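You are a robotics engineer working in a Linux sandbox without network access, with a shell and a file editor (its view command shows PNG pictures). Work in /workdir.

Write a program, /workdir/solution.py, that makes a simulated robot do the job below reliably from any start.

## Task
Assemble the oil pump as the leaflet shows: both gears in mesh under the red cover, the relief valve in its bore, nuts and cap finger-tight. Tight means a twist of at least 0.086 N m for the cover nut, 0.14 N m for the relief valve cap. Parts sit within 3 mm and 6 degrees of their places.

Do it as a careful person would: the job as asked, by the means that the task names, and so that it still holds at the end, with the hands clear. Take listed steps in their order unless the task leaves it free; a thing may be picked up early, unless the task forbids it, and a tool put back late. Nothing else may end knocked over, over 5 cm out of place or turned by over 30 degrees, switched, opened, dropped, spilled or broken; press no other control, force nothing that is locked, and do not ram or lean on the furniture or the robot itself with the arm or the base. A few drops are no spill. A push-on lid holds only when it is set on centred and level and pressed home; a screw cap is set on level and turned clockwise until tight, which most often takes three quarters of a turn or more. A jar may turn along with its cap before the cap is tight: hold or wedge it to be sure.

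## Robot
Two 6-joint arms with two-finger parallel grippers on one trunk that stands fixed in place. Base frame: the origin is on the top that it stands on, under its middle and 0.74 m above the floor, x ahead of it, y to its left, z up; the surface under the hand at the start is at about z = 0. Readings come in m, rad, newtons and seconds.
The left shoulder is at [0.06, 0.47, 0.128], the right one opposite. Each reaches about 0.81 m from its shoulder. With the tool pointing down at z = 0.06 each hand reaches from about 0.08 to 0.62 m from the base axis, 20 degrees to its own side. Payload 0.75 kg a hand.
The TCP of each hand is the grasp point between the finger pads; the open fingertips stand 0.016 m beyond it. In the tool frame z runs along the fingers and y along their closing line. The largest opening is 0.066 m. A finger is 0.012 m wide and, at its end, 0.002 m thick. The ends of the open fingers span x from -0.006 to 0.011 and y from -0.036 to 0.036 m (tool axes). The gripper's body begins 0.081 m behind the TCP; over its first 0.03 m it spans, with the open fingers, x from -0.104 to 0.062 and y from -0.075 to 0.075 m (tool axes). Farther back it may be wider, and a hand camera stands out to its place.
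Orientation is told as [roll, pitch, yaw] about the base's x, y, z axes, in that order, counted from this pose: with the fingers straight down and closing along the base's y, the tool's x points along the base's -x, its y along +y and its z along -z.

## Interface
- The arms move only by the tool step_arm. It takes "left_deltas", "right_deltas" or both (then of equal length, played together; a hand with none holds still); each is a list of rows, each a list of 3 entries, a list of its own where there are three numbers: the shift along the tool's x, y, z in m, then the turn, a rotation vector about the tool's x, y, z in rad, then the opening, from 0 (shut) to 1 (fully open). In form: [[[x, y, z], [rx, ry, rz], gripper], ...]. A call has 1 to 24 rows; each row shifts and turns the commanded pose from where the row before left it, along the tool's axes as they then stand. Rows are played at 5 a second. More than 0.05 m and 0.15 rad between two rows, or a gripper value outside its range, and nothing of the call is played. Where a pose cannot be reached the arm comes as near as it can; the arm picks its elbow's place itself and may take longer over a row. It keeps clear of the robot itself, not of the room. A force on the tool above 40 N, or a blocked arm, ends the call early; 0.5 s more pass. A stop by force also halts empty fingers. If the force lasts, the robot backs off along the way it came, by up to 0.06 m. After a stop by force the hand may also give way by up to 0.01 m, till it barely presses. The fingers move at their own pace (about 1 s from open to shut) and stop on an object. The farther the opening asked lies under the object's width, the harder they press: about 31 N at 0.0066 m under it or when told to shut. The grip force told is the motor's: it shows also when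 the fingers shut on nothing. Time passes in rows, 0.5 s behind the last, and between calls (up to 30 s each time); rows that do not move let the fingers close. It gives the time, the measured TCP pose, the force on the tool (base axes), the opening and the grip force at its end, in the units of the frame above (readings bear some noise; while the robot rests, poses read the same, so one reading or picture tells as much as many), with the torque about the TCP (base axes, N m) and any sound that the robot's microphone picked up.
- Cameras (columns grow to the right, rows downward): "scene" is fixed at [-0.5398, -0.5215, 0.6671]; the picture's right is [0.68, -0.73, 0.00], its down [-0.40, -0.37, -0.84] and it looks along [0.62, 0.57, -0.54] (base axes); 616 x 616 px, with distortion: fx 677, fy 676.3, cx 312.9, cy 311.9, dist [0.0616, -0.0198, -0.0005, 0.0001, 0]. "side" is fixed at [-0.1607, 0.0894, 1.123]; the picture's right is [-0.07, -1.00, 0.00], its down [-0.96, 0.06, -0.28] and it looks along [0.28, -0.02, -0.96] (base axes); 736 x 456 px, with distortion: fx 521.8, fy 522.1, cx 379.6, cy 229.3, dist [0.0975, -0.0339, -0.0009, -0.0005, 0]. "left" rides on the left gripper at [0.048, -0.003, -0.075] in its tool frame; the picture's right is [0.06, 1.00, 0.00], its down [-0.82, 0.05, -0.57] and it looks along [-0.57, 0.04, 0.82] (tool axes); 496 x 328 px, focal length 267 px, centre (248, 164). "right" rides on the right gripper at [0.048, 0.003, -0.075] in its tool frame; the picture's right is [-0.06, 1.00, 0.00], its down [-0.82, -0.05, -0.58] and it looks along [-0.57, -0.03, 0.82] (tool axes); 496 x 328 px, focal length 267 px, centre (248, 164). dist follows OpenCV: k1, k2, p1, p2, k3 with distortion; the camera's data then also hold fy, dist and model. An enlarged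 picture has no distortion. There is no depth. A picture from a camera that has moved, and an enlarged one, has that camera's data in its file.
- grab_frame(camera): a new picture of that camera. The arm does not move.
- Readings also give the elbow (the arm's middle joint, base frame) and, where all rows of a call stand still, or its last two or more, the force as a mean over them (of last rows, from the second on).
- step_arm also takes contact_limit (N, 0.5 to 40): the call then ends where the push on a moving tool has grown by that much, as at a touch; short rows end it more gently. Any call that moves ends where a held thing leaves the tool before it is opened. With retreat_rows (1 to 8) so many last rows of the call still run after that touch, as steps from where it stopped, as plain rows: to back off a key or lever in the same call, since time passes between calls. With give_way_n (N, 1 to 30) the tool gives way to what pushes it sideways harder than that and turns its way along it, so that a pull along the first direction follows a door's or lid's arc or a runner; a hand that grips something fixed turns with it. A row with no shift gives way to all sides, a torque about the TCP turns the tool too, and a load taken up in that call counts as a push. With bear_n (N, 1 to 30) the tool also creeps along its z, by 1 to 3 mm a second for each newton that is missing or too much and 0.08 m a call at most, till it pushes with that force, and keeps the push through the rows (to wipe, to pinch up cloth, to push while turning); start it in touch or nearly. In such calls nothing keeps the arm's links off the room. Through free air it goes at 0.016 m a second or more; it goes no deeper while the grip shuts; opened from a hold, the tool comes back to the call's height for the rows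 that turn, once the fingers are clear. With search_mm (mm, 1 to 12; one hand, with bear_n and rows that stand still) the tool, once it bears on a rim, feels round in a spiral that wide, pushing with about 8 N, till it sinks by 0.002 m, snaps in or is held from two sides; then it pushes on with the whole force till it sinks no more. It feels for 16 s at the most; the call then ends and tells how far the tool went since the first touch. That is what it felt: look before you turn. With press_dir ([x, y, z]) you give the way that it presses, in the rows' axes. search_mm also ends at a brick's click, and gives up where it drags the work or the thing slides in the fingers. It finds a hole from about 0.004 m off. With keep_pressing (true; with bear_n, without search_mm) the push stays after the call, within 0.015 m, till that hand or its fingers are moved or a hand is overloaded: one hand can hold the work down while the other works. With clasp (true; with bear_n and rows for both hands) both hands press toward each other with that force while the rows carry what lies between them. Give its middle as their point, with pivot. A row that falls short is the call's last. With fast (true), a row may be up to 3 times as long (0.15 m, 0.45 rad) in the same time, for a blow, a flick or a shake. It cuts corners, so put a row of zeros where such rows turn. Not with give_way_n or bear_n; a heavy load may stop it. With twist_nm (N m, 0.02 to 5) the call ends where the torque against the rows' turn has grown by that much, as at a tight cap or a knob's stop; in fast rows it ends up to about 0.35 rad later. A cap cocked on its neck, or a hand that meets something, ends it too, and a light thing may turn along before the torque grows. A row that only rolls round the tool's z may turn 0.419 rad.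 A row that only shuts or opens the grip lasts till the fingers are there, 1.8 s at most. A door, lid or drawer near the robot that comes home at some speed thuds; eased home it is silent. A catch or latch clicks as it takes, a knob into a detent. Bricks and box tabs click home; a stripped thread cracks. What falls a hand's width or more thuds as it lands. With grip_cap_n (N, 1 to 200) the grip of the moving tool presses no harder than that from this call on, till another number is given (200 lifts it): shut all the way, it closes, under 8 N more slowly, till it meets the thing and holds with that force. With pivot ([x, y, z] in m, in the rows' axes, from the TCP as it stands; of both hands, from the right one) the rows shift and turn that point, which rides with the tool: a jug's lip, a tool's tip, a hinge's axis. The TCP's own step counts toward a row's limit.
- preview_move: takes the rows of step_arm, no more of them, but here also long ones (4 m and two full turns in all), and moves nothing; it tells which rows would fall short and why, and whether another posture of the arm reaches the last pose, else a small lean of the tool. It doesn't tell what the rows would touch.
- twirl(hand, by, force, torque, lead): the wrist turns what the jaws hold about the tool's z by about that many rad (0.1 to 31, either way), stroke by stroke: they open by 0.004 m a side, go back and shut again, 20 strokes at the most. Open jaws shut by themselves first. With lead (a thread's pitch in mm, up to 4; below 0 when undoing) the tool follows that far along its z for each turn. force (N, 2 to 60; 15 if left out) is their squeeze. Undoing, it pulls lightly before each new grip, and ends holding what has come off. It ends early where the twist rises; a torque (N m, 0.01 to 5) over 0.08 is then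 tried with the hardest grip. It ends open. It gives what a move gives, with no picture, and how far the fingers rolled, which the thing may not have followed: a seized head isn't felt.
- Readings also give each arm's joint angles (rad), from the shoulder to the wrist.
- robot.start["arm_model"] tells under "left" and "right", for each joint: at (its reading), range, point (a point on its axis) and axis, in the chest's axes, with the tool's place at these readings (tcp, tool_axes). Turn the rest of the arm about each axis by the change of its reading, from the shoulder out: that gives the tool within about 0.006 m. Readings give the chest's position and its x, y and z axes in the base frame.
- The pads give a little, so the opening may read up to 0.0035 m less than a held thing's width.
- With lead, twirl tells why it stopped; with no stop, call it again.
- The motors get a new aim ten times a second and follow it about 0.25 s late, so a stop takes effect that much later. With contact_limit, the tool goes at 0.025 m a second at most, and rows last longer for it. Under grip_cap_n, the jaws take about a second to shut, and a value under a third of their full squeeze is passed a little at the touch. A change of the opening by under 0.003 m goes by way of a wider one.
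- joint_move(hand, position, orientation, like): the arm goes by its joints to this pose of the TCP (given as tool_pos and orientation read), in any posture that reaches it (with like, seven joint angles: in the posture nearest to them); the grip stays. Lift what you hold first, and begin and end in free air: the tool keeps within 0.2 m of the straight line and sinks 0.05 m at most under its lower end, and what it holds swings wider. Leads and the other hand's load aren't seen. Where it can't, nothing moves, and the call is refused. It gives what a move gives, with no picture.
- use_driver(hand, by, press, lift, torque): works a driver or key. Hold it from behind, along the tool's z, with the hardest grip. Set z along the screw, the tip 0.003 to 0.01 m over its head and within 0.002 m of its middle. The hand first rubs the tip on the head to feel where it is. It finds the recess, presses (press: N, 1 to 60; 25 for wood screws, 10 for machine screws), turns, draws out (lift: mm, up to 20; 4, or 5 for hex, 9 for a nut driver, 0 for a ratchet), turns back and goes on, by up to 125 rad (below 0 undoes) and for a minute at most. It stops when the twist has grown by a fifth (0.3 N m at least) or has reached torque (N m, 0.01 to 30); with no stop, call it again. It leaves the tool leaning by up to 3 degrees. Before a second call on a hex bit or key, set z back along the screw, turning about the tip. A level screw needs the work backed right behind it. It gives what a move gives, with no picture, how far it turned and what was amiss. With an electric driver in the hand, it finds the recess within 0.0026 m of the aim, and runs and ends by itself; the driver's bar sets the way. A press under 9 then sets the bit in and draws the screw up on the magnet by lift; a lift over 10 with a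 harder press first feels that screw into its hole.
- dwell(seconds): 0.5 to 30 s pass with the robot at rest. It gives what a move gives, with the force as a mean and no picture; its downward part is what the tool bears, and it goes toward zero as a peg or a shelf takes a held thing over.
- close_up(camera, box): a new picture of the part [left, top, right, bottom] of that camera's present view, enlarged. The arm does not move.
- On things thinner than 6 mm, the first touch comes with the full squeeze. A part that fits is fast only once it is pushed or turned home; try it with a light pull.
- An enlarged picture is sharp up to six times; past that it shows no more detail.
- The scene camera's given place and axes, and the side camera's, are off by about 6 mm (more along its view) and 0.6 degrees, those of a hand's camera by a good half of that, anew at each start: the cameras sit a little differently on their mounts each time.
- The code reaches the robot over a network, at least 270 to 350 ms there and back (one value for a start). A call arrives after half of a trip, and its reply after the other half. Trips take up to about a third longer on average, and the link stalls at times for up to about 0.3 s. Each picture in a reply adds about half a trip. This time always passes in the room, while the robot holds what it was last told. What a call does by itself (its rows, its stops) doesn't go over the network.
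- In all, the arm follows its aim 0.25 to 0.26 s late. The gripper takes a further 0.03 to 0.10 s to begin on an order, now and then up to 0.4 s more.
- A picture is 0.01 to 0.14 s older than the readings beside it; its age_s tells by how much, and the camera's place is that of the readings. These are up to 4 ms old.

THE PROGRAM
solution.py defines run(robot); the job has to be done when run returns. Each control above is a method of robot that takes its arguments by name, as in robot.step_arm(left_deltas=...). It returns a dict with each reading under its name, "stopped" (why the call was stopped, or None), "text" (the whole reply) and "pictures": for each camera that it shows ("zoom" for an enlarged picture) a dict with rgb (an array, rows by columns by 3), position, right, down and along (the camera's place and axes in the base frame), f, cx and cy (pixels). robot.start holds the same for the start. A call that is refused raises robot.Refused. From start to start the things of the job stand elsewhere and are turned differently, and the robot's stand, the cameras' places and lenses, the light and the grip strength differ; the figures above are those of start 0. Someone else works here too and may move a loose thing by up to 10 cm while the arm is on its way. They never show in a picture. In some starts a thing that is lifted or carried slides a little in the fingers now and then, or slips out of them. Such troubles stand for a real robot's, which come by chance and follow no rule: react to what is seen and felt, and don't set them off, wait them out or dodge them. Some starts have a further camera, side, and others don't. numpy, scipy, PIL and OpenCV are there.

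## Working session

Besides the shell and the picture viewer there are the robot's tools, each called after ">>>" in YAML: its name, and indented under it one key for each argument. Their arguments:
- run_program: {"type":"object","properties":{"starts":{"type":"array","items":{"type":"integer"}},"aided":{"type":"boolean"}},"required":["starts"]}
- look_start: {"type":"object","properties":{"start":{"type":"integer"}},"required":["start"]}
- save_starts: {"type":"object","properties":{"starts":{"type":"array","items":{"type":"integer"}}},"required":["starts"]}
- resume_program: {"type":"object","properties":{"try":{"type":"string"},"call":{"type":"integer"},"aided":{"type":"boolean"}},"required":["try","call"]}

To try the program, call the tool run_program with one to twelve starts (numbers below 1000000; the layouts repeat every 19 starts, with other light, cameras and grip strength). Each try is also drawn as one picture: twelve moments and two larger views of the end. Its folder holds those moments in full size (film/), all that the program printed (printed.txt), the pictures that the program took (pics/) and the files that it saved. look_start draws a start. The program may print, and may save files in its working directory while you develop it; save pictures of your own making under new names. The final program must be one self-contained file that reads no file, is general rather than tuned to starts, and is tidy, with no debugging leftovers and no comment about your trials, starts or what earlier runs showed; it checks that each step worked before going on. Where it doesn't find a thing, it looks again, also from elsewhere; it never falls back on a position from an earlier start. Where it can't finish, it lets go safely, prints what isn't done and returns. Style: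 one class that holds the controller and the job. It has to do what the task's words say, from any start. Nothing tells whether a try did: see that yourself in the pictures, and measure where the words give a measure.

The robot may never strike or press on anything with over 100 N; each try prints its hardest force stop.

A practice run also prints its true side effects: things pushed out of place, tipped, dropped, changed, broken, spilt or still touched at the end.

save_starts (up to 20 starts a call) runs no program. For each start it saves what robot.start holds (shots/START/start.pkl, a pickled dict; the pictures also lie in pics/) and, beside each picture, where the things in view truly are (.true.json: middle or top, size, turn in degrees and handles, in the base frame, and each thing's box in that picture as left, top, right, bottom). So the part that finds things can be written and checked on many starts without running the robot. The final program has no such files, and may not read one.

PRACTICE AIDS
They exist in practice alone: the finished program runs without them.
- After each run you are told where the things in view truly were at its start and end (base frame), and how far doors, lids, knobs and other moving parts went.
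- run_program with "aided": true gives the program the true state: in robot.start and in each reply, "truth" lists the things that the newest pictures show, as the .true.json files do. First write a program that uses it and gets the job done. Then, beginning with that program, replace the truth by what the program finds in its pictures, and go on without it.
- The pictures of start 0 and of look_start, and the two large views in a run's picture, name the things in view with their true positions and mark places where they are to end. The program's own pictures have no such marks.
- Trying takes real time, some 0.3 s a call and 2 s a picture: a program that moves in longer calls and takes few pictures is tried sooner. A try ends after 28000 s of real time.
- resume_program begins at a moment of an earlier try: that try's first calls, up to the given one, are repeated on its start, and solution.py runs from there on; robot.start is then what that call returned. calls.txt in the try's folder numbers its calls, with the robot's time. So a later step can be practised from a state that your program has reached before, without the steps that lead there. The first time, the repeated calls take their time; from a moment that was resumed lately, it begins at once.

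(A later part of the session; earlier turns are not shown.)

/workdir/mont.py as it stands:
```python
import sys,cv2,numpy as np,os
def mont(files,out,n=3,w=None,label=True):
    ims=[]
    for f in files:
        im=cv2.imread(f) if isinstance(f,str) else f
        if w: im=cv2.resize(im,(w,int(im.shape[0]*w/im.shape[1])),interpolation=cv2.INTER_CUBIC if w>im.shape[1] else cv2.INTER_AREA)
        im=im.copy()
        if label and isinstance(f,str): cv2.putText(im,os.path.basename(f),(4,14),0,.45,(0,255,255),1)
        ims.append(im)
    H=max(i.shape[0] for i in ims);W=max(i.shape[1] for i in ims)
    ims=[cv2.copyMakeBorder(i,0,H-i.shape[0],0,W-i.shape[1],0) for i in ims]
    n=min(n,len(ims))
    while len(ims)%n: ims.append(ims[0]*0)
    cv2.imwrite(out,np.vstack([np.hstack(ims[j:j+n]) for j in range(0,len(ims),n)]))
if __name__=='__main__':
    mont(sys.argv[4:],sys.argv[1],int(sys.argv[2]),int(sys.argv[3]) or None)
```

```bash
cd /workdir && sed -n 115,240p runs/030_start67/log.txt | cut -c1-170; ls runs/030_start67 | sed -n 40,125p | tr '\n' ' '
```

```text
123:346/744     TRUE drive [157.  71.  54.] 51.0 0
123:346/744 #38 look_body share 0.834 559 T [167.97  47.5    0.28] yaw -84.1 tilt 0.0 lm 6
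124:358/747 settle 1 [ 0.34 -1.16  0.15 -0.44 -0.19  0.05]
125:358/748     TRUE drive [159.  69.  40.] 51.0 0
125:358/748 hold change [-0.   -0.04 -0.3   0.05 -0.29 -0.32] gap 12.2
125:358/748 #39 held_drive share 0.748 519 T [165.63  66.44  39.36] yaw -128.9 tilt 0.2 lm None
126:358/750 #40 look_body share 0.798 526 T [167.84  49.    -0.42] yaw -84.2 tilt 0.0 lm 6
127:361/752 settle 1 [ 0.23 -0.53  0.01 -0.1  -0.1  -0.22]
128:362/753 lower [  0.35   0.04 -20.09  -0.16   0.07   0.1 ] [1.0, -0.6, 2.7]
129:364/755 lower [  0.39  -0.66 -14.84   0.04   0.02   0.15] [0.0, -2.1, 2.4]
130:365/757 lower [ 0.2  -0.48 -8.94  0.2  -0.01 -0.01] [-0.8, 0.3, 1.5]
131:366/758 lower [-0.19 -0.23 -4.93  0.32 -0.07 -0.14] [-0.9, -2.7, 2.3]
132:368/760 lower [ 0.17 -0.55  0.68 -0.16 -0.09 -0.19] [0.2, -1.8, 6.5]
132:368/760 SHORT drive -1.685
136:373/765     TRUE drive [159.  68.  12.] 51.0 0
136:373/765 #41 look_body share 0.787 972 T [167.97  49.5   -1.02] yaw -84.1 tilt 0.0 lm 6
137:373/767 on body [-0.75 -0.31  1.19 -0.44  0.37 -0.22] 0.778
137:373/767 #42 onbody_drive share 0.778 608 T [165.79  67.62  12.07] yaw -129.3 tilt 0.6 lm None
137:373/767 STATE DONE drive cpu 190.486
137:373/767 left [ 2.31 -3.15 -1.29 -0.11  0.11 -0.26] [ 1.15  0.63 -0.65 -2.58 -2.08  1.17  0.    0.09 -0.09  0.03 -0.07  0.  ] [-0.21  0.51 -3.88  1.1   4.96 -1.31] [ 0
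137:373/767 right [-0.2  -0.04 -1.84 -0.09  0.01 -0.14] [-0.63  0.3  -0.04 -0.08  0.04 -1.65  0.    0.01 -0.   -0.   -0.01  0.  ] [ 0.56 -0.01 -1.96  0.95 -0.92 -0.76] [-
137:373/768 PLAN idler left 50.0 lean 60.0 direct False
138:380/773 travel left 4 [182.54 312.94  83.96] [ 0.05  0.67 -0.48  0.15  0.18  0.33]
139:380/775 #43 lost_idler share 0.117 625 T [133.64 285.45   7.15] yaw 89.0 tilt 91.4 lm None
139:380/775 SEARCH idler
150:380/810 #44 found_idler share 0.803 712 T [312.53 318.16  -0.02] yaw 15.9 tilt 0.0 lm 9
150:380/810 found by scene [0.35 0.8  0.97 2.48]
150:380/810 SETBACK the idler was not where it had been
150:380/811 PLAN idler left 0.0 lean 0.0 direct True
151:403/815 travel left 4 [314.89 316.31 110.39] [ 0.45 -0.57 -0.38 -0.18 -0.21 -0.25]
152:403/816 #45 look_idler share 0.732 597 T [322.   316.86  -0.08] yaw 16.0 tilt 0.0 lm 9
153:406/818 settle 1 [-0.45  0.55 -1.32  0.16  0.26 -0.05]
154:406/818 #46 look_idler share 0.757 576 T [322.56 316.75  -0.13] yaw 16.0 tilt 0.0 lm 9
155:408/820 settle 1 [-0.24 -0.06 -0.65  0.14  0.22 -0.04]
156:410/821 gap 12.2 force 33.3
157:410/821 hold change [ 0.31  0.29  0.8   0.33  0.61 -0.2 ] gap 12.2
157:410/821 #47 held_idler share 0.765 451 T [322.5  317.17  -0.93] yaw 16.2 tilt 0.7 lm None
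159:412/824     TRUE idler [312. 320.  23.] 16.0 1
159:412/824 hold change [ 0.02  0.06  0.03 -0.04  0.01  0.21] gap 12.2
159:412/824 #48 held_idler share 0.812 451 T [321.8  318.73  22.66] yaw 16.2 tilt 1.1 lm None
161:420/834 travel left 4 [170.66  34.   115.7 ] [-2.24 -1.03  1.06 -0.26  0.04 -0.17]
162:420/835     TRUE idler [165.  34.  61.] 123.0 1
162:420/838 hold change [ 0.33 -0.22 -0.65  0.19 -0.03  0.62] gap 12.2
162:420/838 #49 held_idler share 0.717 452 T [171.79  32.55  60.52] yaw 122.4 tilt 0.3 lm None
163:420/842     TRUE idler [165.  34.  60.] 123.0 1
163:420/842 #50 look_body share 0.745 534 T [167.01  49.13  -0.03] yaw -84.4 tilt 0.0 lm 6
164:426/843 settle 1 [-0.11 -0.1   0.44 -0.11  0.18  0.1 ]
165:426/845     TRUE idler [163.  33.  39.] 124.0 1
165:426/845 hold change [ 0.1  -0.1  -0.54 -0.09  0.04 -0.09] gap 12.2
165:426/845 #51 held_idler share 0.783 456 T [169.05  31.78  38.96] yaw 122.8 tilt 0.1 lm None
166:426/846 #52 look_body share 0.838 425 T [166.72  49.89  -0.27] yaw -84.3 tilt 0.0 lm 6
167:429/848 settle 1 [-0.15  0.3   0.34  0.11  0.06 -0.04]
168:430/849 lower [ -0.29   0.32 -19.9    0.05   0.04  -0.03] [0.3, -2.4, 2.9]
169:432/851 lower [ -0.33   0.49 -14.62   0.11   0.04  -0.13] [0.0, -1.9, 2.7]
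170:433/853 lower [ -0.12   0.38 -11.93   0.09  -0.34  -0.09] [-0.8, -1.8, 2.3]
171:434/855 lower [-0.22 -0.09 -6.92 -0.18 -0.22 -0.08] [0.5, -0.8, 2.3]
172:436/857 lower [-0.13 -0.05 -2.04 -0.09 -0.16 -0.04] [1.8, -1.5, 2.7]
173:437/859 lower [ 0.07 -0.02 -0.68 -0.14 -0.21 -0.03] [0.3, 0.3, 6.5]
173:437/859 SHORT idler -0.321
177:442/863     TRUE idler [163.  33.  12.] 124.0 0
177:442/863 #53 look_body share 0.8 1010 T [166.69  50.65  -0.77] yaw -84.4 tilt 0.0 lm 6
178:442/864 on body [ 0.36 -0.25  0.61 -0.55 -0.03  0.5 ] 0.748
178:442/864 #54 onbody_idler share 0.748 556 T [168.2   32.85  11.74] yaw 123.4 tilt 0.6 lm None
178:442/864 STATE DONE idler cpu 212.292
178:442/864 left [ 2.41 -3.04 -1.37  0.07  0.03 -0.24] [ 1.28  0.22  0.12 -2.68 -2.33  1.3   0.    0.08 -0.14  0.16  0.03  0.  ] [ 1.05  0.38  1.39  1.88  1.53 -0.14] [ 1
178:442/864 right [-0.21 -0.04 -1.85 -0.1   0.01 -0.14] [-0.41  0.5  -0.28 -0.07  0.08 -1.44  0.    0.03 -0.02 -0.   -0.01  0.  ] [ 0.56 -0.01 -1.96  0.95 -0.92 -0.76] [-
178:442/865 PLAN cover left 0.0 lean 0.0 direct True
180:454/873 travel left 4 [ 82.18 217.29  86.41] [ 0.33  0.95  0.8   0.08 -0.13  0.42]
181:454/874 #55 look_cover share 0.956 455 T [ 86.1  216.3    0.38] yaw 164.3 tilt 0.0 lm 0
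182:456/875 settle 1 [ 0.46  1.12 -0.49  0.01  0.13  0.16]
183:456/876 #56 look_cover share 0.956 457 T [ 85.76 216.32   0.09] yaw 164.2 tilt 0.0 lm 0
184:459/878 settle 1 [ 0.27  0.22 -0.09 -0.03  0.02 -0.02]
185:461/879 gap 55.8 force 32.5
186:461/880     TRUE cover [ 78. 214.   0.] 165.0 0
186:461/880 hold change [-1.04  0.55  0.01  0.1  -0.17 -0.02] gap 55.8
186:461/880 #57 held_cover share 0.917 460 T [ 84.62 216.07   0.08] yaw 164.3 tilt 0.2 lm None
188:463/883     TRUE cover [ 79. 216.  24.] 165.0 0
188:463/883 hold change [-0.01  0.01  0.06  0.   -0.02  0.02] gap 55.8
188:463/883 #58 held_cover share 0.95 460 T [ 85.03 217.4   23.86] yaw 164.4 tilt 0.4 lm None
189:468/888 travel left 4 [166.66  45.65 127.81] [-0.34 -0.69 -0.41  0.07  0.08  0.21]
190:468/889     TRUE cover [161.  51. 110.] -84.0 0
190:468/889 hold change [ 0.01 -0.06  0.07  0.07 -0.02 -0.08] gap 55.8
190:468/889 #59 held_cover share 0.917 460 T [166.59  51.43 109.35] yaw -84.3 tilt 0.1 lm None
191:468/890     TRUE cover [161.  51. 110.] -84.0 1
191:468/891 #60 look_body share 0.717 127 T [165.48  59.43   0.  ] yaw -93.4 tilt 0.0 lm 10
193:472/894 settle 2 [ 0.06 -0.37 -1.   -0.12  0.02 -0.26]
194:472/895     TRUE cover [159.  59. 111.] -93.0 1
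194:472/895 hold change [ 0.02  0.02  0.02  0.03 -0.06 -0.01] gap 55.8
194:472/895 #61 held_cover share 0.871 459 T [165.42  59.85 110.  ] yaw -93.2 tilt 0.1 lm None
195:472/896 #62 look_body share 0.78 127 T [165.94  61.99  -0.02] yaw -95.8 tilt 0.0 lm 10
197:476/900 settle 2 [ 0.29 -0.02  0.68  0.05 -0.29  0.03]
198:478/902 lower [  0.03  -0.33 -33.83   0.03  -0.13   0.1 ] [1.5, -2.5, 14.5]
199:479/904 lower [ -0.01   0.08 -33.62   0.3   -0.06   0.1 ] [0.9, -2.1, 18.0]
200:481/906 lower [ -0.14   0.85 -33.58   0.58   0.22   0.12] [-0.1, 2.2, 17.3]
200:481/906 SHORT cover 32.576
201:482/908 ANCHOR left [ 0.86 -3.09 -5.    0.31  2.49 -1.22]
203:483/910     TRUE cover [160.  60.  90.] -95.0 1
203:483/910 hold change [ 0.28  0.   -0.29 -0.01  1.7   0.03] gap 55.8
203:483/910 #63 held_cover share 0.878 460 T [166.59  60.76  90.25] yaw -95.9 tilt 1.1 lm None
204:483/911 #64 look_body share 0.836 220 T [166.99  61.77   0.02] yaw -96.3 tilt 0.0 lm 11
209:492/919 settle 5 [-0.16 -0.36  1.34 -0.2   0.15 -0.08]
210:493/921 lower [ -0.16  -0.56 -33.86   0.01   0.18  -0.08] [-0.8, 1.8, 12.2]
211:494/923 lower [ -0.29   0.36 -33.72   0.42   0.22  -0.01] [0.2, -2.0, 18.0]
212:496/925 lower [ -0.32   0.58 -33.68   0.51   0.15   0.04] [-0.6, 1.9, 15.8]
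212:496/925 SHORT cover 32.68
213:497/927 ANCHOR left [-0.66 -2.58 -3.84 -0.02  0.6  -0.62]
215:498/929     TRUE cover [161.  61.  90.] -96.0 1
215:498/929 hold change [ 0.29 -0.01 -0.26  0.14  1.38 -0.01] gap 55.8
215:498/929 #65 held_cover share 0.872 461 T [167.11  61.62  90.11] yaw -96.3 tilt 0.8 lm None
216:498/930 #66 look_body share 0.804 219 T [166.32  60.78   0.  ] yaw -95.5 tilt 0.0 lm 12
219:504/935 settle 3 [ 0.06 -0.32 -0.54 -0.   -0.04  0.07]
220:505/936 lower [  0.1   -0.2  -33.99  -0.07   0.14   0.07] [1.3, -0.1, 13.1]
221:506/939 lower [ -0.22   1.11 -33.83   0.35  -0.02  -0.12] [0.7, -2.4, 19.2]
222:508/941 lower [ -0.21   1.54 -33.77   0.47   0.24  -0.13] [1.0, -1.8, 18.8]
222:508/941 SHORT cover 32.775
223:510/943 ANCHOR left [ 0.18 -1.47 -1.15 -0.73 -2.04  1.12]
225:511/945     TRUE cover [161.  60.  86.] -95.0 2
225:511/945 hold change [ 0.36 -0.01 -0.39  0.05  2.2  -0.01] gap 55.8
225:511/945 #67 held_cover share 0.884 465 T [167.    59.52  88.35] yaw -95.3 tilt 2.0 lm None
226:511/946 #68 look_body share 0.837 221 T [165.86  57.71   0.01] yaw -92.9 tilt 0.0 lm 13
226:511/946 SETBACK the cover did not go in
227:514/949 travel left 4 [165.47  53.3  127.44] [ 0.19 -1.41  1.94 -0.53 -0.06 -0.11]
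228:514/950     TRUE cover [159.  59. 107.] -92.0 1
228:514/950 hold change [ 0.02 -0.    0.    0.04 -0.01 -0.01] gap 55.8
228:514/950 #69 held_cover share 0.865 465 T [165.64  59.32 107.11] yaw -92.7 tilt 0.5 lm None
229:514/951 #70 look_body share 0.797 158 T [165.98  58.24  -0.01] yaw -92.7 tilt 0.0 lm 13
v028_held_drive.jpg v029_held_drive.jpg v030_held_drive.jpg v031_lost_drive.jpg v032_found_drive.jpg v033_look_drive.jpg v034_look_drive.jpg v035_held_drive.jpg v036_held_drive.jpg v037_held_drive.jpg v038_look_body.jpg v039_held_drive.jpg v040_look_body.jpg v041_look_body.jpg v042_onbody_drive.jpg v043_lost_idler.jpg v044_found_idler.jpg v045_look_idler.jpg v046_look_idler.jpg v047_held_idler.jpg v048_held_idler.jpg v049_held_idler.jpg v050_look_body.jpg v051_held_idler.jpg v052_look_body.jpg v053_look_body.jpg v054_onbody_idler.jpg v055_look_cover.jpg v056_look_cover.jpg v057_held_cover.jpg v058_held_cover.jpg v059_held_cover.jpg v060_look_body.jpg v061_held_cover.jpg v062_look_body.jpg v063_held_cover.jpg v064_look_body.jpg v065_held_cover.jpg v066_look_body.jpg v067_held_cover.jpg v068_look_body.jpg v069_held_cover.jpg v070_look_body.jpg v071_held_cover.jpg v072_look_body.jpg v073_held_cover.jpg v074_look_body.jpg v075_held_cover.jpg v076_look_body.jpg v077_held_cover.jpg v078_look_body.jpg v079_held_cover.jpg v080_look_body.jpg v081_held_cover.jpg v082_look_body.jpg v083_held_cover.jpg v084_look_body.jpg v085_held_cover.jpg v086_look_body.jpg v087_held_cover.jpg v088_look_body.jpg v089_held_cover.jpg v090_look_body.jpg v091_held_cover.jpg v092_look_body.jpg v093_held_cover.jpg v094_look_body.jpg v095_held_cover.jpg v096_look_body.jpg v097_held_cover.jpg v098_look_body.jpg v099_held_cover.jpg v100_look_body.jpg v101_held_cover.jpg v102_look_body.jpg v103_held_cover.jpg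 v104_look_body.jpg v105_look_body.jpg v106_onbody_cover.jpg v107_look_body.jpg v108_onbody_cover.jpg v109_look_body.jpg v110_onbody_cover.jpg v111_lost_cover.jpg v112_lost_body.jpg v113_look_nut.jpg 
```

```bash
cd /workdir && cat src/b_shapes.py
```

```text
# -------------------------------------------------------------------- shapes

def ring(radius, x=0.0, y=0.0, corners=48):
    a = np.arange(corners) * 2 * np.pi / corners
    return np.c_[x + radius * np.cos(a), y + radius * np.sin(a)]


def hexagon(across_flats):
    return ring(across_flats / np.sqrt(3), corners=6)


def hull(*outlines):
    points = np.vstack(outlines)
    return points[ConvexHull(points).vertices]


class Shape:
    """A part as its edges, for matching, and as a height map, for what it hides.

    An edge sample is a point, a tangent and a radius. With a radius it stands for
    the outline of a round rod about that point, which depends on the viewpoint.
    """
    CELL = 0.25

    def __init__(self, colour, reach, period, spacing):
        self.colour = colour
        self.reach = reach        # radius of a cylinder about z that holds the part
        self.period = period      # turn about z after which it looks the same; 0 if round
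        self.spacing = spacing
        self.edges = np.zeros((0, 7))
        cells = int(2 * (reach + 1) / self.CELL)
        self.low = np.full((cells, cells), np.inf, np.float32)
        self.high = np.full((cells, cells), -np.inf, np.float32)
        self.height = 0.0
        self.riders = ()          # the shapes fitted to it, with their poses

    def line(self, start, end, radius=0.0):
        self.path(np.array([start, end], float), radius)

    def path(self, corners, radius=0.0, keep=None):
        steps = np.diff(corners, axis=0)
        run = np.r_[0, np.cumsum(np.linalg.norm(steps, axis=1))]
        count = max(2, round(run[-1] / self.spacing))
        at = (np.arange(count) + 0.5) * run[-1] / count
        leg = np.searchsorted(run, at) - 1
        tangents = unit(steps[leg])
        points = corners[leg] + tangents * (at - run[leg])[:, None]
        rows = np.c_[points, tangents, np.full(count, radius)]
        self.edges = np.vstack([self.edges, rows if keep is None else rows[keep(points)]])

    def loop(self, outline, z, radius=0.0, keep=None):
        closed = np.vstack([outline, outline[:1]])
        self.path(np.c_[closed, np.full(len(closed), z)], radius, keep)

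    def uprights(self, corners, z0, z1):
        for x, y in corners:
            self.line((x, y, z0), (x, y, z1))

    def rod(self, radius, z0, z1, x=0.0, y=0.0):
        for side in (radius, -radius):
            self.line((x, y, z0), (x, y, z1), side)

    def cells(self, outline):
        mask = np.zeros(self.low.shape, np.uint8)
        corners = (outline[:, ::-1] + self.reach + 1) / self.CELL - 0.5
        return cv2.fillPoly(mask, [np.round(corners * 16).astype(np.int32)], 1, shift=4)

    def fill(self, outline, z0, z1):
        """Add material, a little undersize so that it does not hide its own edges."""
        mask = cv2.erode(self.cells(outline), np.ones((3, 3), np.uint8)) > 0
        self.low[mask] = np.minimum(self.low[mask], z0 + 0.2)
        self.high[mask] = np.maximum(self.high[mask], z1 - 0.2)
        self.height = max(self.height, z1)

    def bore(self, outline, floor):
        mask = cv2.dilate(self.cells(outline), np.ones((3, 3), np.uint8)) > 0
        self.high[mask] = np.minimum(self.high[mask], floor - 0.2)

    def contains(self, points):
        index = ((points[..., :2] + self.reach + 1) / self.CELL).astype(np.int32)
        np.clip(index, 0, len(self.low) - 1, out=index)
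        cell = index[..., 0] * len(self.low) + index[..., 1]
        return (points[..., 2] > self.low.take(cell)) & (points[..., 2] < self.high.take(cell))

    def hides(self, points, eye):
        """Which points, given in the part's frame, it hides from the eye."""
        ray = unit(eye - points) + 1e-9
        box = np.array([[-self.reach, -self.reach, 0], [self.reach, self.reach, self.height]])
        cuts = (box[:, None] - points) / ray
        near = np.maximum(cuts.min(0).max(1), 0.5)
        far = np.minimum(cuts.max(0).min(1), np.linalg.norm(eye - points, axis=1))
        hidden = far > near
        share = np.linspace(0, 1, 56) ** 1.6
        along = near[hidden, None] + (far - near)[hidden, None] * share
        probes = points[hidden, None] + ray[hidden, None] * along[..., None]
        hidden[hidden] = self.contains(probes).any(1)
        for rider, T in self.riders:
            hidden |= rider.hides(apply(inv(T), points), apply(inv(T), eye))
        return hidden


POCKET_X, STUD_X, TOWER_Y = 17.5, 49.0, 50.0
DECK_Z, POCKET_Z, STUD_Z, SHOULDER_Z, TOWER_Z = 48.0, 26.0, 77.0, 47.3, 58.0
TEETH_Z0, TEETH_Z1, COVER_Z = 14.1, 35.6, 14.0
HOUSING = hull(*[ring(r, s * x) for r, x in ((28.25, POCKET_X), (9, STUD_X)) for s in (1, -1)])


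def body_shape():
    s = Shape('grey', 70, 2 * np.pi, 1.6)
    feet = [(x, y) for x in (54.2, -54.2) for y in (22.2, -22.2)]
    flange = [hull(ring(17 - less, 0, TOWER_Y), *[ring(10 - less, *f) for f in feet])
              for less in (1, 2.5)]
    s.fill(flange[0], 0, 7)
    s.loop(flange[1], 4.5, 2.7)
    s.fill(HOUSING, 0, DECK_Z)
    s.loop(HOUSING, DECK_Z)
    s.fill(np.array([[-13, -40], [13, -40], [11, TOWER_Y], [-11, TOWER_Y]]), 0, 36)
    for foot in feet:
        s.bore(ring(4.2, *foot), 0)
        s.loop(ring(4.4, *foot), 7.4)
    for side in (1, -1):
        def own_half(points):
            return points[:, 0] * side > 0
        x = side * POCKET_X
        for radius, z, floor in ((22.3, DECK_Z, DECK_Z - 1.5), (21.5, DECK_Z - 1.5, POCKET_Z),
                                 (7.9, POCKET_Z, POCKET_Z - 2), (7.0, POCKET_Z - 2.3, 8)):
            s.bore(ring(radius, x), floor)
            s.loop(ring(radius, x), z, keep=own_half)
        s.rod(9.8, 12, DECK_Z - 3, side * STUD_X)
    s.rod(15.1, 12, SHOULDER_Z - 3, 0, TOWER_Y)
    s.spacing = 0.7
    for x in (STUD_X, -STUD_X):
        s.fill(ring(3.9, x), 0, STUD_Z - 1)
        s.fill(ring(3.2, x), 0, STUD_Z)
        s.rod(3.9, DECK_Z, STUD_Z - 2, x)
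        s.loop(ring(3.9, x), DECK_Z)
        s.loop(ring(3.2, x), STUD_Z)
    s.rod(11, SHOULDER_Z + 1, TOWER_Z - 2, 0, TOWER_Y)
    for radius, z in ((14.6, SHOULDER_Z), (11, TOWER_Z - 2), (9.8, TOWER_Z)):
        s.fill(ring(radius, 0, TOWER_Y), 0, z)
        s.loop(ring(radius, 0, TOWER_Y), z)
    s.bore(ring(7.3, 0, TOWER_Y), 30)
    s.loop(ring(7.3, 0, TOWER_Y), TOWER_Z)
    return s


def gear_shape(drive):
    s = Shape('grey', 21, np.pi if drive else np.pi / 5, 1.0)
    tooth = np.array([[13.1, -1.8], [16.5, -2.3], [18.5, -1.8], [20.6, -0.6]])
    tooth = np.vstack([tooth, tooth[::-1] * (1, -1)])
    teeth = np.stack([tooth @ rot(EZ * k * np.pi / 5)[:2, :2].T for k in range(10)])
    s.fill(teeth.reshape(-1, 2), TEETH_Z0, TEETH_Z1)
    for z in (TEETH_Z0, TEETH_Z1):
        s.loop(teeth.reshape(-1, 2), z)
    for x, y in ring(20, corners=10):
        s.rod(0.5, TEETH_Z0, TEETH_Z1, x, y)
    s.spacing = 0.5
    s.fill(ring(6.5), 1, 49)
    s.rod(6.5, 1, TEETH_Z0)
    s.rod(6.5, TEETH_Z1, 49)
    for z in (1, TEETH_Z1, 49):
        s.loop(ring(6.5), z)
    if drive:
        s.fill(hexagon(11), 0, 70)
        s.loop(hexagon(10.9), 69.5)
        s.uprights(hexagon(11), 51, 69)
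    else:
        s.fill(ring(5.5), 0, 50)
        s.loop(ring(5.5), 50)
    return s


def cover_shape():
    s = Shape('red', 59, 2 * np.pi, 1.4)
    s.fill(HOUSING, 0, COVER_Z)
    s.loop(HOUSING, 0)
    s.loop(HOUSING, COVER_Z)
    s.spacing = 0.8
    for radius, x in ((4.7, STUD_X), (4.7, -STUD_X), (7, -POCKET_X)):
        s.bore(ring(radius, x), 0)
        s.loop(ring(radius, x), COVER_Z)
    for x in (STUD_X, -STUD_X):
        s.rod(9, 0, COVER_Z, x)
    s.rod(11, COVER_Z, 24, POCKET_X)
    for radius, z in ((11, COVER_Z), (11, 24), (9, 26)):
        s.fill(ring(radius, POCKET_X), 0, z)
        s.loop(ring(radius, POCKET_X), z)
    return s


def nut_shape():
    s = Shape('brass', 10, np.pi / 3, 0.5)
    s.fill(ring(9.5), 0, 2)
    s.fill(hexagon(14), 0, 11)
    s.bore(ring(4.5), 0)
    s.loop(ring(9.4), 0.4)
    s.loop(ring(9.5), 1.7)
    s.loop(hexagon(13.9), 2.1)
    s.loop(hexagon(13.9), 10.85)
    s.loop(ring(4.5), 11)
    s.uprights(hexagon(14), 2, 11)
    return s


def plunger_shape():
    s = Shape('grey', 7.5, 0, 0.5)
    for radius, z in ((6.95, 1.3), (6.95, 13.3), (3.38, 14), (3.38, 34.7), (2.33, 36)):
        s.fill(ring(radius), 1, z)
        s.loop(ring(radius), z)
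    s.rod(6.95, 1, 13.3)
    s.rod(3.38, 14, 35)
    return s


def spring_shape():
    s = Shape('blue', 6.5, 0, 0.4)
    s.fill(ring(5.6), 0.8, 27.2)
    s.bore(ring(4.8), 0)
    s.height = 28
    for side in (0.8, -0.8):
        s.loop(ring(5.2), 27.2, side)
    s.loop(ring(5.2), 0.8, 0.8)
    s.rod(5.9, 1, 27)
    return s


def cap_shape():
    s = Shape('grey', 16, np.pi / 3, 0.7)
    s.fill(hexagon(27), 0, 22)
    s.loop(hexagon(27), 0)
    s.loop(ring(11.3), 0)
    s.loop(hexagon(27), 22)
    s.uprights(hexagon(27), 0, 22)
    s.rod(11.7, 22, 31)
    for radius, z in ((11.7, 31), (8.5, 34)):
        s.fill(ring(radius), 0, z)
        s.loop(ring(radius), z)
    return s


def rack_shape(length, width, height, hole_x):
    s = Shape('brass', length / 2 + 3, np.pi, 1.5)
    outline = ring(1, corners=8)[1::2] * (length, width) / np.sqrt(2)
    s.fill(outline, 0, height)
    s.uprights(outline, 0, height)
    s.loop(outline, 0)
    for loop in (outline, ring(7.3, hole_x), ring(7.3, -hole_x)):
        s.loop(loop, height)
    return s


SHAPES = {'body': body_shape(), 'drive': gear_shape(True), 'idler': gear_shape(False),
          'cover': cover_shape(), 'nut': nut_shape(), 'plunger': plunger_shape(),
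          'spring': spring_shape(), 'cap': cap_shape(),
          'gear rack': rack_shape(125, 46, 26, 34.5), 'valve rack': rack_shape(85, 29, 15, 25)}
# The tilts, in degrees, at which each kind can rest on the bench.
RESTS = {'drive': (0, 44, 90, 112), 'idler': (0, 44, 90), 'plunger': (0, 90), 'spring': (0, 90),
         'nut': (0, 105, 180), 'cap': (0, 90, 180)}


class Part:
    """A thing on the bench and what is known of it."""

    def __init__(self, kind):
        self.kind, self.shape = kind, copy.copy(SHAPES[kind])
        points = self.shape.edges[:, :3]
        if 'rack' in kind:
            points = np.vstack([points * (1, share, 1) for share in (1, 0.6, 0.2)])
        self.cloud = points[np.unique((points / 3).round(), axis=0, return_index=True)[1]]
        self.box = np.c_[points.min(0), points.max(0)]
        self.solid = Solid(corners_of(self.box))
        self.T = None         # its pose, while that is known
        self.landmark = None  # its index in the calibration, while it stands on the bench
        self.source = None    # the pose from which it was last picked up
        self.seat = None      # its pose in the body's frame, once it is in

    def middle(self, T):
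        return apply(T, self.box.mean(1))

    def resting(self, tilt, yaw):
        """Its pose at rest on the bench, with its middle over the origin."""
        T = upright(0, 0, 0, yaw) @ pose(rotation=rot(EX * tilt * DEG))
        return pose(-np.r_[self.middle(T)[:2], apply(T, self.cloud)[:, 2].min() * bool(tilt)]) @ T
```

```bash
cd /workdir && d=runs/030_start67 && python3 mont.py tmp/m.png 2 750 $d/v060_look_body.jpg $d/v064_look_body.jpg $d/v070_look_body.jpg $d/v106_onbody_cover.jpg && cat src/c_view.py
```

```text
# -------------------------------------------------------------------- vision

def camera_pose(picture):
    axes = np.c_[picture['right'], picture['down'], picture['along']]
    return pose(np.array(picture['position']) * 1000, rot(rotvec(axes)))


class View:
    """An undistorted picture, its camera's pose T, and what may hide things in it."""
    BINS = 12

    def __init__(self, picture, T, blockers=()):
        self.rgb = np.ascontiguousarray(picture['rgb'])
        self.f = picture['f']
        self.centre = np.array([picture['cx'], picture['cy']]) - 0.5
        self.size = np.array(self.rgb.shape[1::-1])
        self.T = T
        self.blockers = list(blockers)
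        self.cache = {}

    def moved(self, T):
        """The same view, told in another frame."""
        other = copy.copy(self)
        other.T, other.blockers = T @ self.T, [(blocker, T @ at) for blocker, at in self.blockers]
        return other

    def project(self, points):
        local = apply(inv(self.T), points)
        return local[..., :2] / np.maximum(local[..., 2:], 1) * self.f + self.centre

    def rays(self, pixels):
        flat = (np.asarray(pixels, float) - self.centre) / self.f
        return unit(np.concatenate([flat, np.ones_like(flat[..., :1])], -1)) @ self.T[:3, :3].T

    def on_plane(self, pixels, z):
        rays = self.rays(pixels)
        return self.T[:3, 3] + rays * (z - self.T[2, 3]) / np.minimum(rays[..., 2:], -1e-3)

    def scale(self, point):
        """Pixels per millimetre at a point."""
        return self.f / max((point - self.T[:3, 3]) @ self.T[:3, 2], 1)

    def gradients(self, shrink=1.0):
        """Colour gradients along the columns and the rows, relative to the brightness nearby."""
        if shrink not in self.cache:
            image = self.rgb.astype(np.float32)
            if shrink > 1:
                image = cv2.resize(image, None, fx=1 / shrink, fy=1 / shrink,
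                                   interpolation=cv2.INTER_AREA)
            image = cv2.GaussianBlur(image, (0, 0), 0.9 if shrink == 1 else 0.7)
            grey = image.mean(2)
            gain = 12.5 / (cv2.GaussianBlur(grey, (0, 0), 8)[..., None] + 30)
            image += image - grey[..., None]
            self.cache[shrink] = [cv2.Sobel(image, -1, *d) * gain for d in ((1, 0), (0, 1))]
        return self.cache[shrink]

    def edge_maps(self, shrink):
        """For each direction of an edge's normal, how well such an edge fits near each pixel."""
        if ('maps', shrink) not in self.cache:
            gx, gy = self.gradients(shrink)
            xx, yy, xy = (gx * gx).mean(2), (gy * gy).mean(2), (gx * gy).mean(2)
            power, twice = np.hypot(xx - yy, 2 * xy), np.arctan2(2 * xy, xx - yy)
            maps = []
            for k in range(self.BINS):
                fit = power / (power + 3) * np.maximum(np.cos(twice - 2 * np.pi * k / self.BINS), 0) ** 3
                fit = cv2.GaussianBlur(fit.astype(np.float32), (0, 0), 0.8)
                maps.append(fit - 0.5 * cv2.blur(fit, (13, 13)))
            self.cache['maps', shrink] = maps
        return self.cache['maps', shrink]

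    def open_to(self, points):
        """Which points lie in the picture and behind none of the blockers."""
        pixels = self.project(points)
        seen = ((pixels > 2) & (pixels < self.size - 3)).all(1)
        for blocker, T in self.blockers:
            back = inv(T)
            seen[seen] = ~blocker.hides(apply(back, points[seen]), apply(back, self.T[:3, 3]))
        return seen

    def outline(self, shape, T):
        """The visible edge samples of a shape at T: indices, points, pixels, normals."""
        eye = apply(inv(T), self.T[:3, 3])
        points, tangents, radii = shape.edges[:, :3], shape.edges[:, 3:6], shape.edges[:, 6:]
        across = np.cross(tangents, unit(eye - points))
        points = points + radii * unit(across)
        seen = self.open_to(apply(T, points)) & (np.linalg.norm(across, axis=1) > 0.25)
        seen[seen] = ~shape.hides(points[seen], eye)
        placed = apply(T, points[seen])
        pixels = self.project(placed)
        along = unit(self.project(apply(T, points[seen] + 0.05 * tangents[seen])) - pixels)
        return np.flatnonzero(seen), placed, pixels, along[:, ::-1] * (1, -1)

    def edges_near(self, pixels, normals, span, keep=4):
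        """Offsets along the normals, and strengths, of the best edges within span pixels."""
        shrink = float(max(1, int(span / 12)))
        steps = np.arange(-np.ceil(span / shrink) - 1, np.ceil(span / shrink) + 2)
        grid = ((pixels[:, None] + 0.5) / shrink - 0.5 + normals[:, None] * steps[:, None])
        gx, gy = (cv2.remap(g, grid.astype(np.float32), None, cv2.INTER_LINEAR)
                  for g in self.gradients(shrink))
        nx, ny = normals[:, 0, None, None], normals[:, 1, None, None]
        level = np.sqrt(((gx * nx + gy * ny) ** 2).mean(2))
        skew = np.sqrt(((gx * ny - gy * nx) ** 2).mean(2))[:, 1:-1]
        before, here, after = level[:, :-2], level[:, 1:-1], level[:, 2:]
        strength = np.where((here > before) & (here >= after), np.maximum(here - 1.2 * skew - 0.3, 0), 0)
        offset = steps[1:-1] + 0.5 * (after - before) / np.maximum(2 * here - before - after, 1e-6)
        best = np.argsort(-strength, axis=1)[:, :keep]
        strength = np.take_along_axis(strength, best, 1)
        offset = np.where(strength > 0, np.take_along_axis(offset, best, 1), 0)
        return offset * shrink, strength / (strength + 2)

    def slopes(self, points, normals, origin):
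        """Pixels that edge samples move along their normals per step of their pose."""
        local = apply(inv(self.T), points)
        by_point = np.c_[normals, -(normals * local[:, :2]).sum(1) / local[:, 2]]
        by_point = (by_point * self.f / local[:, 2:]) @ self.T[:3, :3].T
        return np.c_[by_point, np.cross(points - origin, by_point)]

    def slide(self, shape, T, span, grain):
        """Slide the outline by up to span mm over the picture: best score and pixel shift."""
        scale = self.scale(apply(T, EZ * shape.height / 2))
        shrink = max(1.0, round(scale * grain * 2) / 2)
        _, _, pixels, normals = self.outline(shape, T)
        if len(pixels) < 20:
            return 0.0, np.zeros(2)
        some = slice(None, None, 1 + len(pixels) // 300)
        n = int(span * scale / shrink) + 1
        key = 'padded', shrink, n
        if key not in self.cache:
            self.cache[key] = [np.pad(m, n + 1) for m in self.edge_maps(shrink)]
        bins = np.round(np.arctan2(normals[some, 1], normals[some, 0]) / np.pi * self.BINS).astype(int)
        total = np.zeros((2 * n + 1, 2 * n + 1), np.float32)
        for (u, v), k in zip(((pixels[some] + 0.5) / shrink).astype(int) + 1, bins):
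            total += self.cache[key][k % self.BINS][v:v + 2 * n + 1, u:u + 2 * n + 1]
        _, best, _, at = cv2.minMaxLoc(total)
        return best / len(bins), (np.array(at) - n) * shrink


class Match:
    """A fitted pose, the share of its visible edges that were found, and their number."""

    def __init__(self, T, share=0.0, count=0, information=None):
        self.T, self.share, self.count, self.information = T, share, count, information


def refine(shape, T, views, slack, spans=(2.5, 1.2, 0.6, 0.4), anchor=None):
    """Draw a pose onto the pictures' edges; slack is its leeway about the anchor pose."""
    anchor = T if anchor is None else anchor
    stiffness = np.diag(1 / np.square(slack))
    for span in spans:
        found = []
        for view in views:
            _, points, pixels, normals = view.outline(shape, T)
            if len(points) >= 10:
                reach = max(span * view.scale(points.mean(0)), 2.5)
                offsets, strengths = view.edges_near(pixels, normals, reach)
                found.append((view.slopes(points, normals, T[:3, 3]) / reach, offsets / reach, strengths))
        if not found:
            return Match(T)
        slopes, offsets, strengths = (np.vstack(column) for column in zip(*found))
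        pull, step = between(T, anchor), np.zeros(6)
        for width in (0.7, 0.5, 0.4, 0.3, 0.25, 0.25, 0.25):
            misfit = offsets - (slopes @ step)[:, None]
            weights = strengths * np.exp(-0.5 * (misfit / width) ** 2)
            weights /= (weights.sum(1, keepdims=True) + 0.15) * 8 * width ** 2
            information = slopes.T @ (slopes * weights.sum(1, keepdims=True))
            step = np.linalg.solve(information + stiffness,
                                   slopes.T @ (weights * offsets).sum(1) + stiffness @ pull)
        T = nudged(T, step)
    hits = ((np.abs(misfit) < 0.5) & (strengths > 0.15)).any(1)
    return Match(T, hits.mean(), len(hits), information)


def locate(view, shape, T, span, turn, depth=0.0):
    """Find a shape within span mm, turn rad about its own z and depth mm in height of T."""
    turn, step = min(turn, shape.period / 2), min(2.4 / shape.reach, 0.17)
    middle, eye = apply(T, EZ * shape.height / 2), view.T[:3, 3]
    tries = []
    for k in range(-round(turn / step), round(turn / step) + 1):
        for level in range(-round(depth / 8), round(depth / 8) + 1):
            guess = raised(T @ upright(0, 0, 0, k * step), 8 * level)
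            tries.append((*view.slide(shape, guess, span, 0.9 if shape.reach > 30 else 0.5), guess))
    matches = []
    for _, shift, guess in sorted(tries, key=lambda t: -t[0])[:2]:
        swing = rot(np.cross(unit(middle - eye), view.rays(view.project(middle) + shift)))
        guess = pose(eye - swing @ eye, swing) @ guess
        spans = (3, 2, 1.2, 0.6, 0.4, 0.3)[shape.reach < 30:]
        matches.append(refine(shape, guess, [view], [10, 10, 10, 0.1, 0.1, 0.1], spans))
    return max(matches, key=lambda match: match.share)
```

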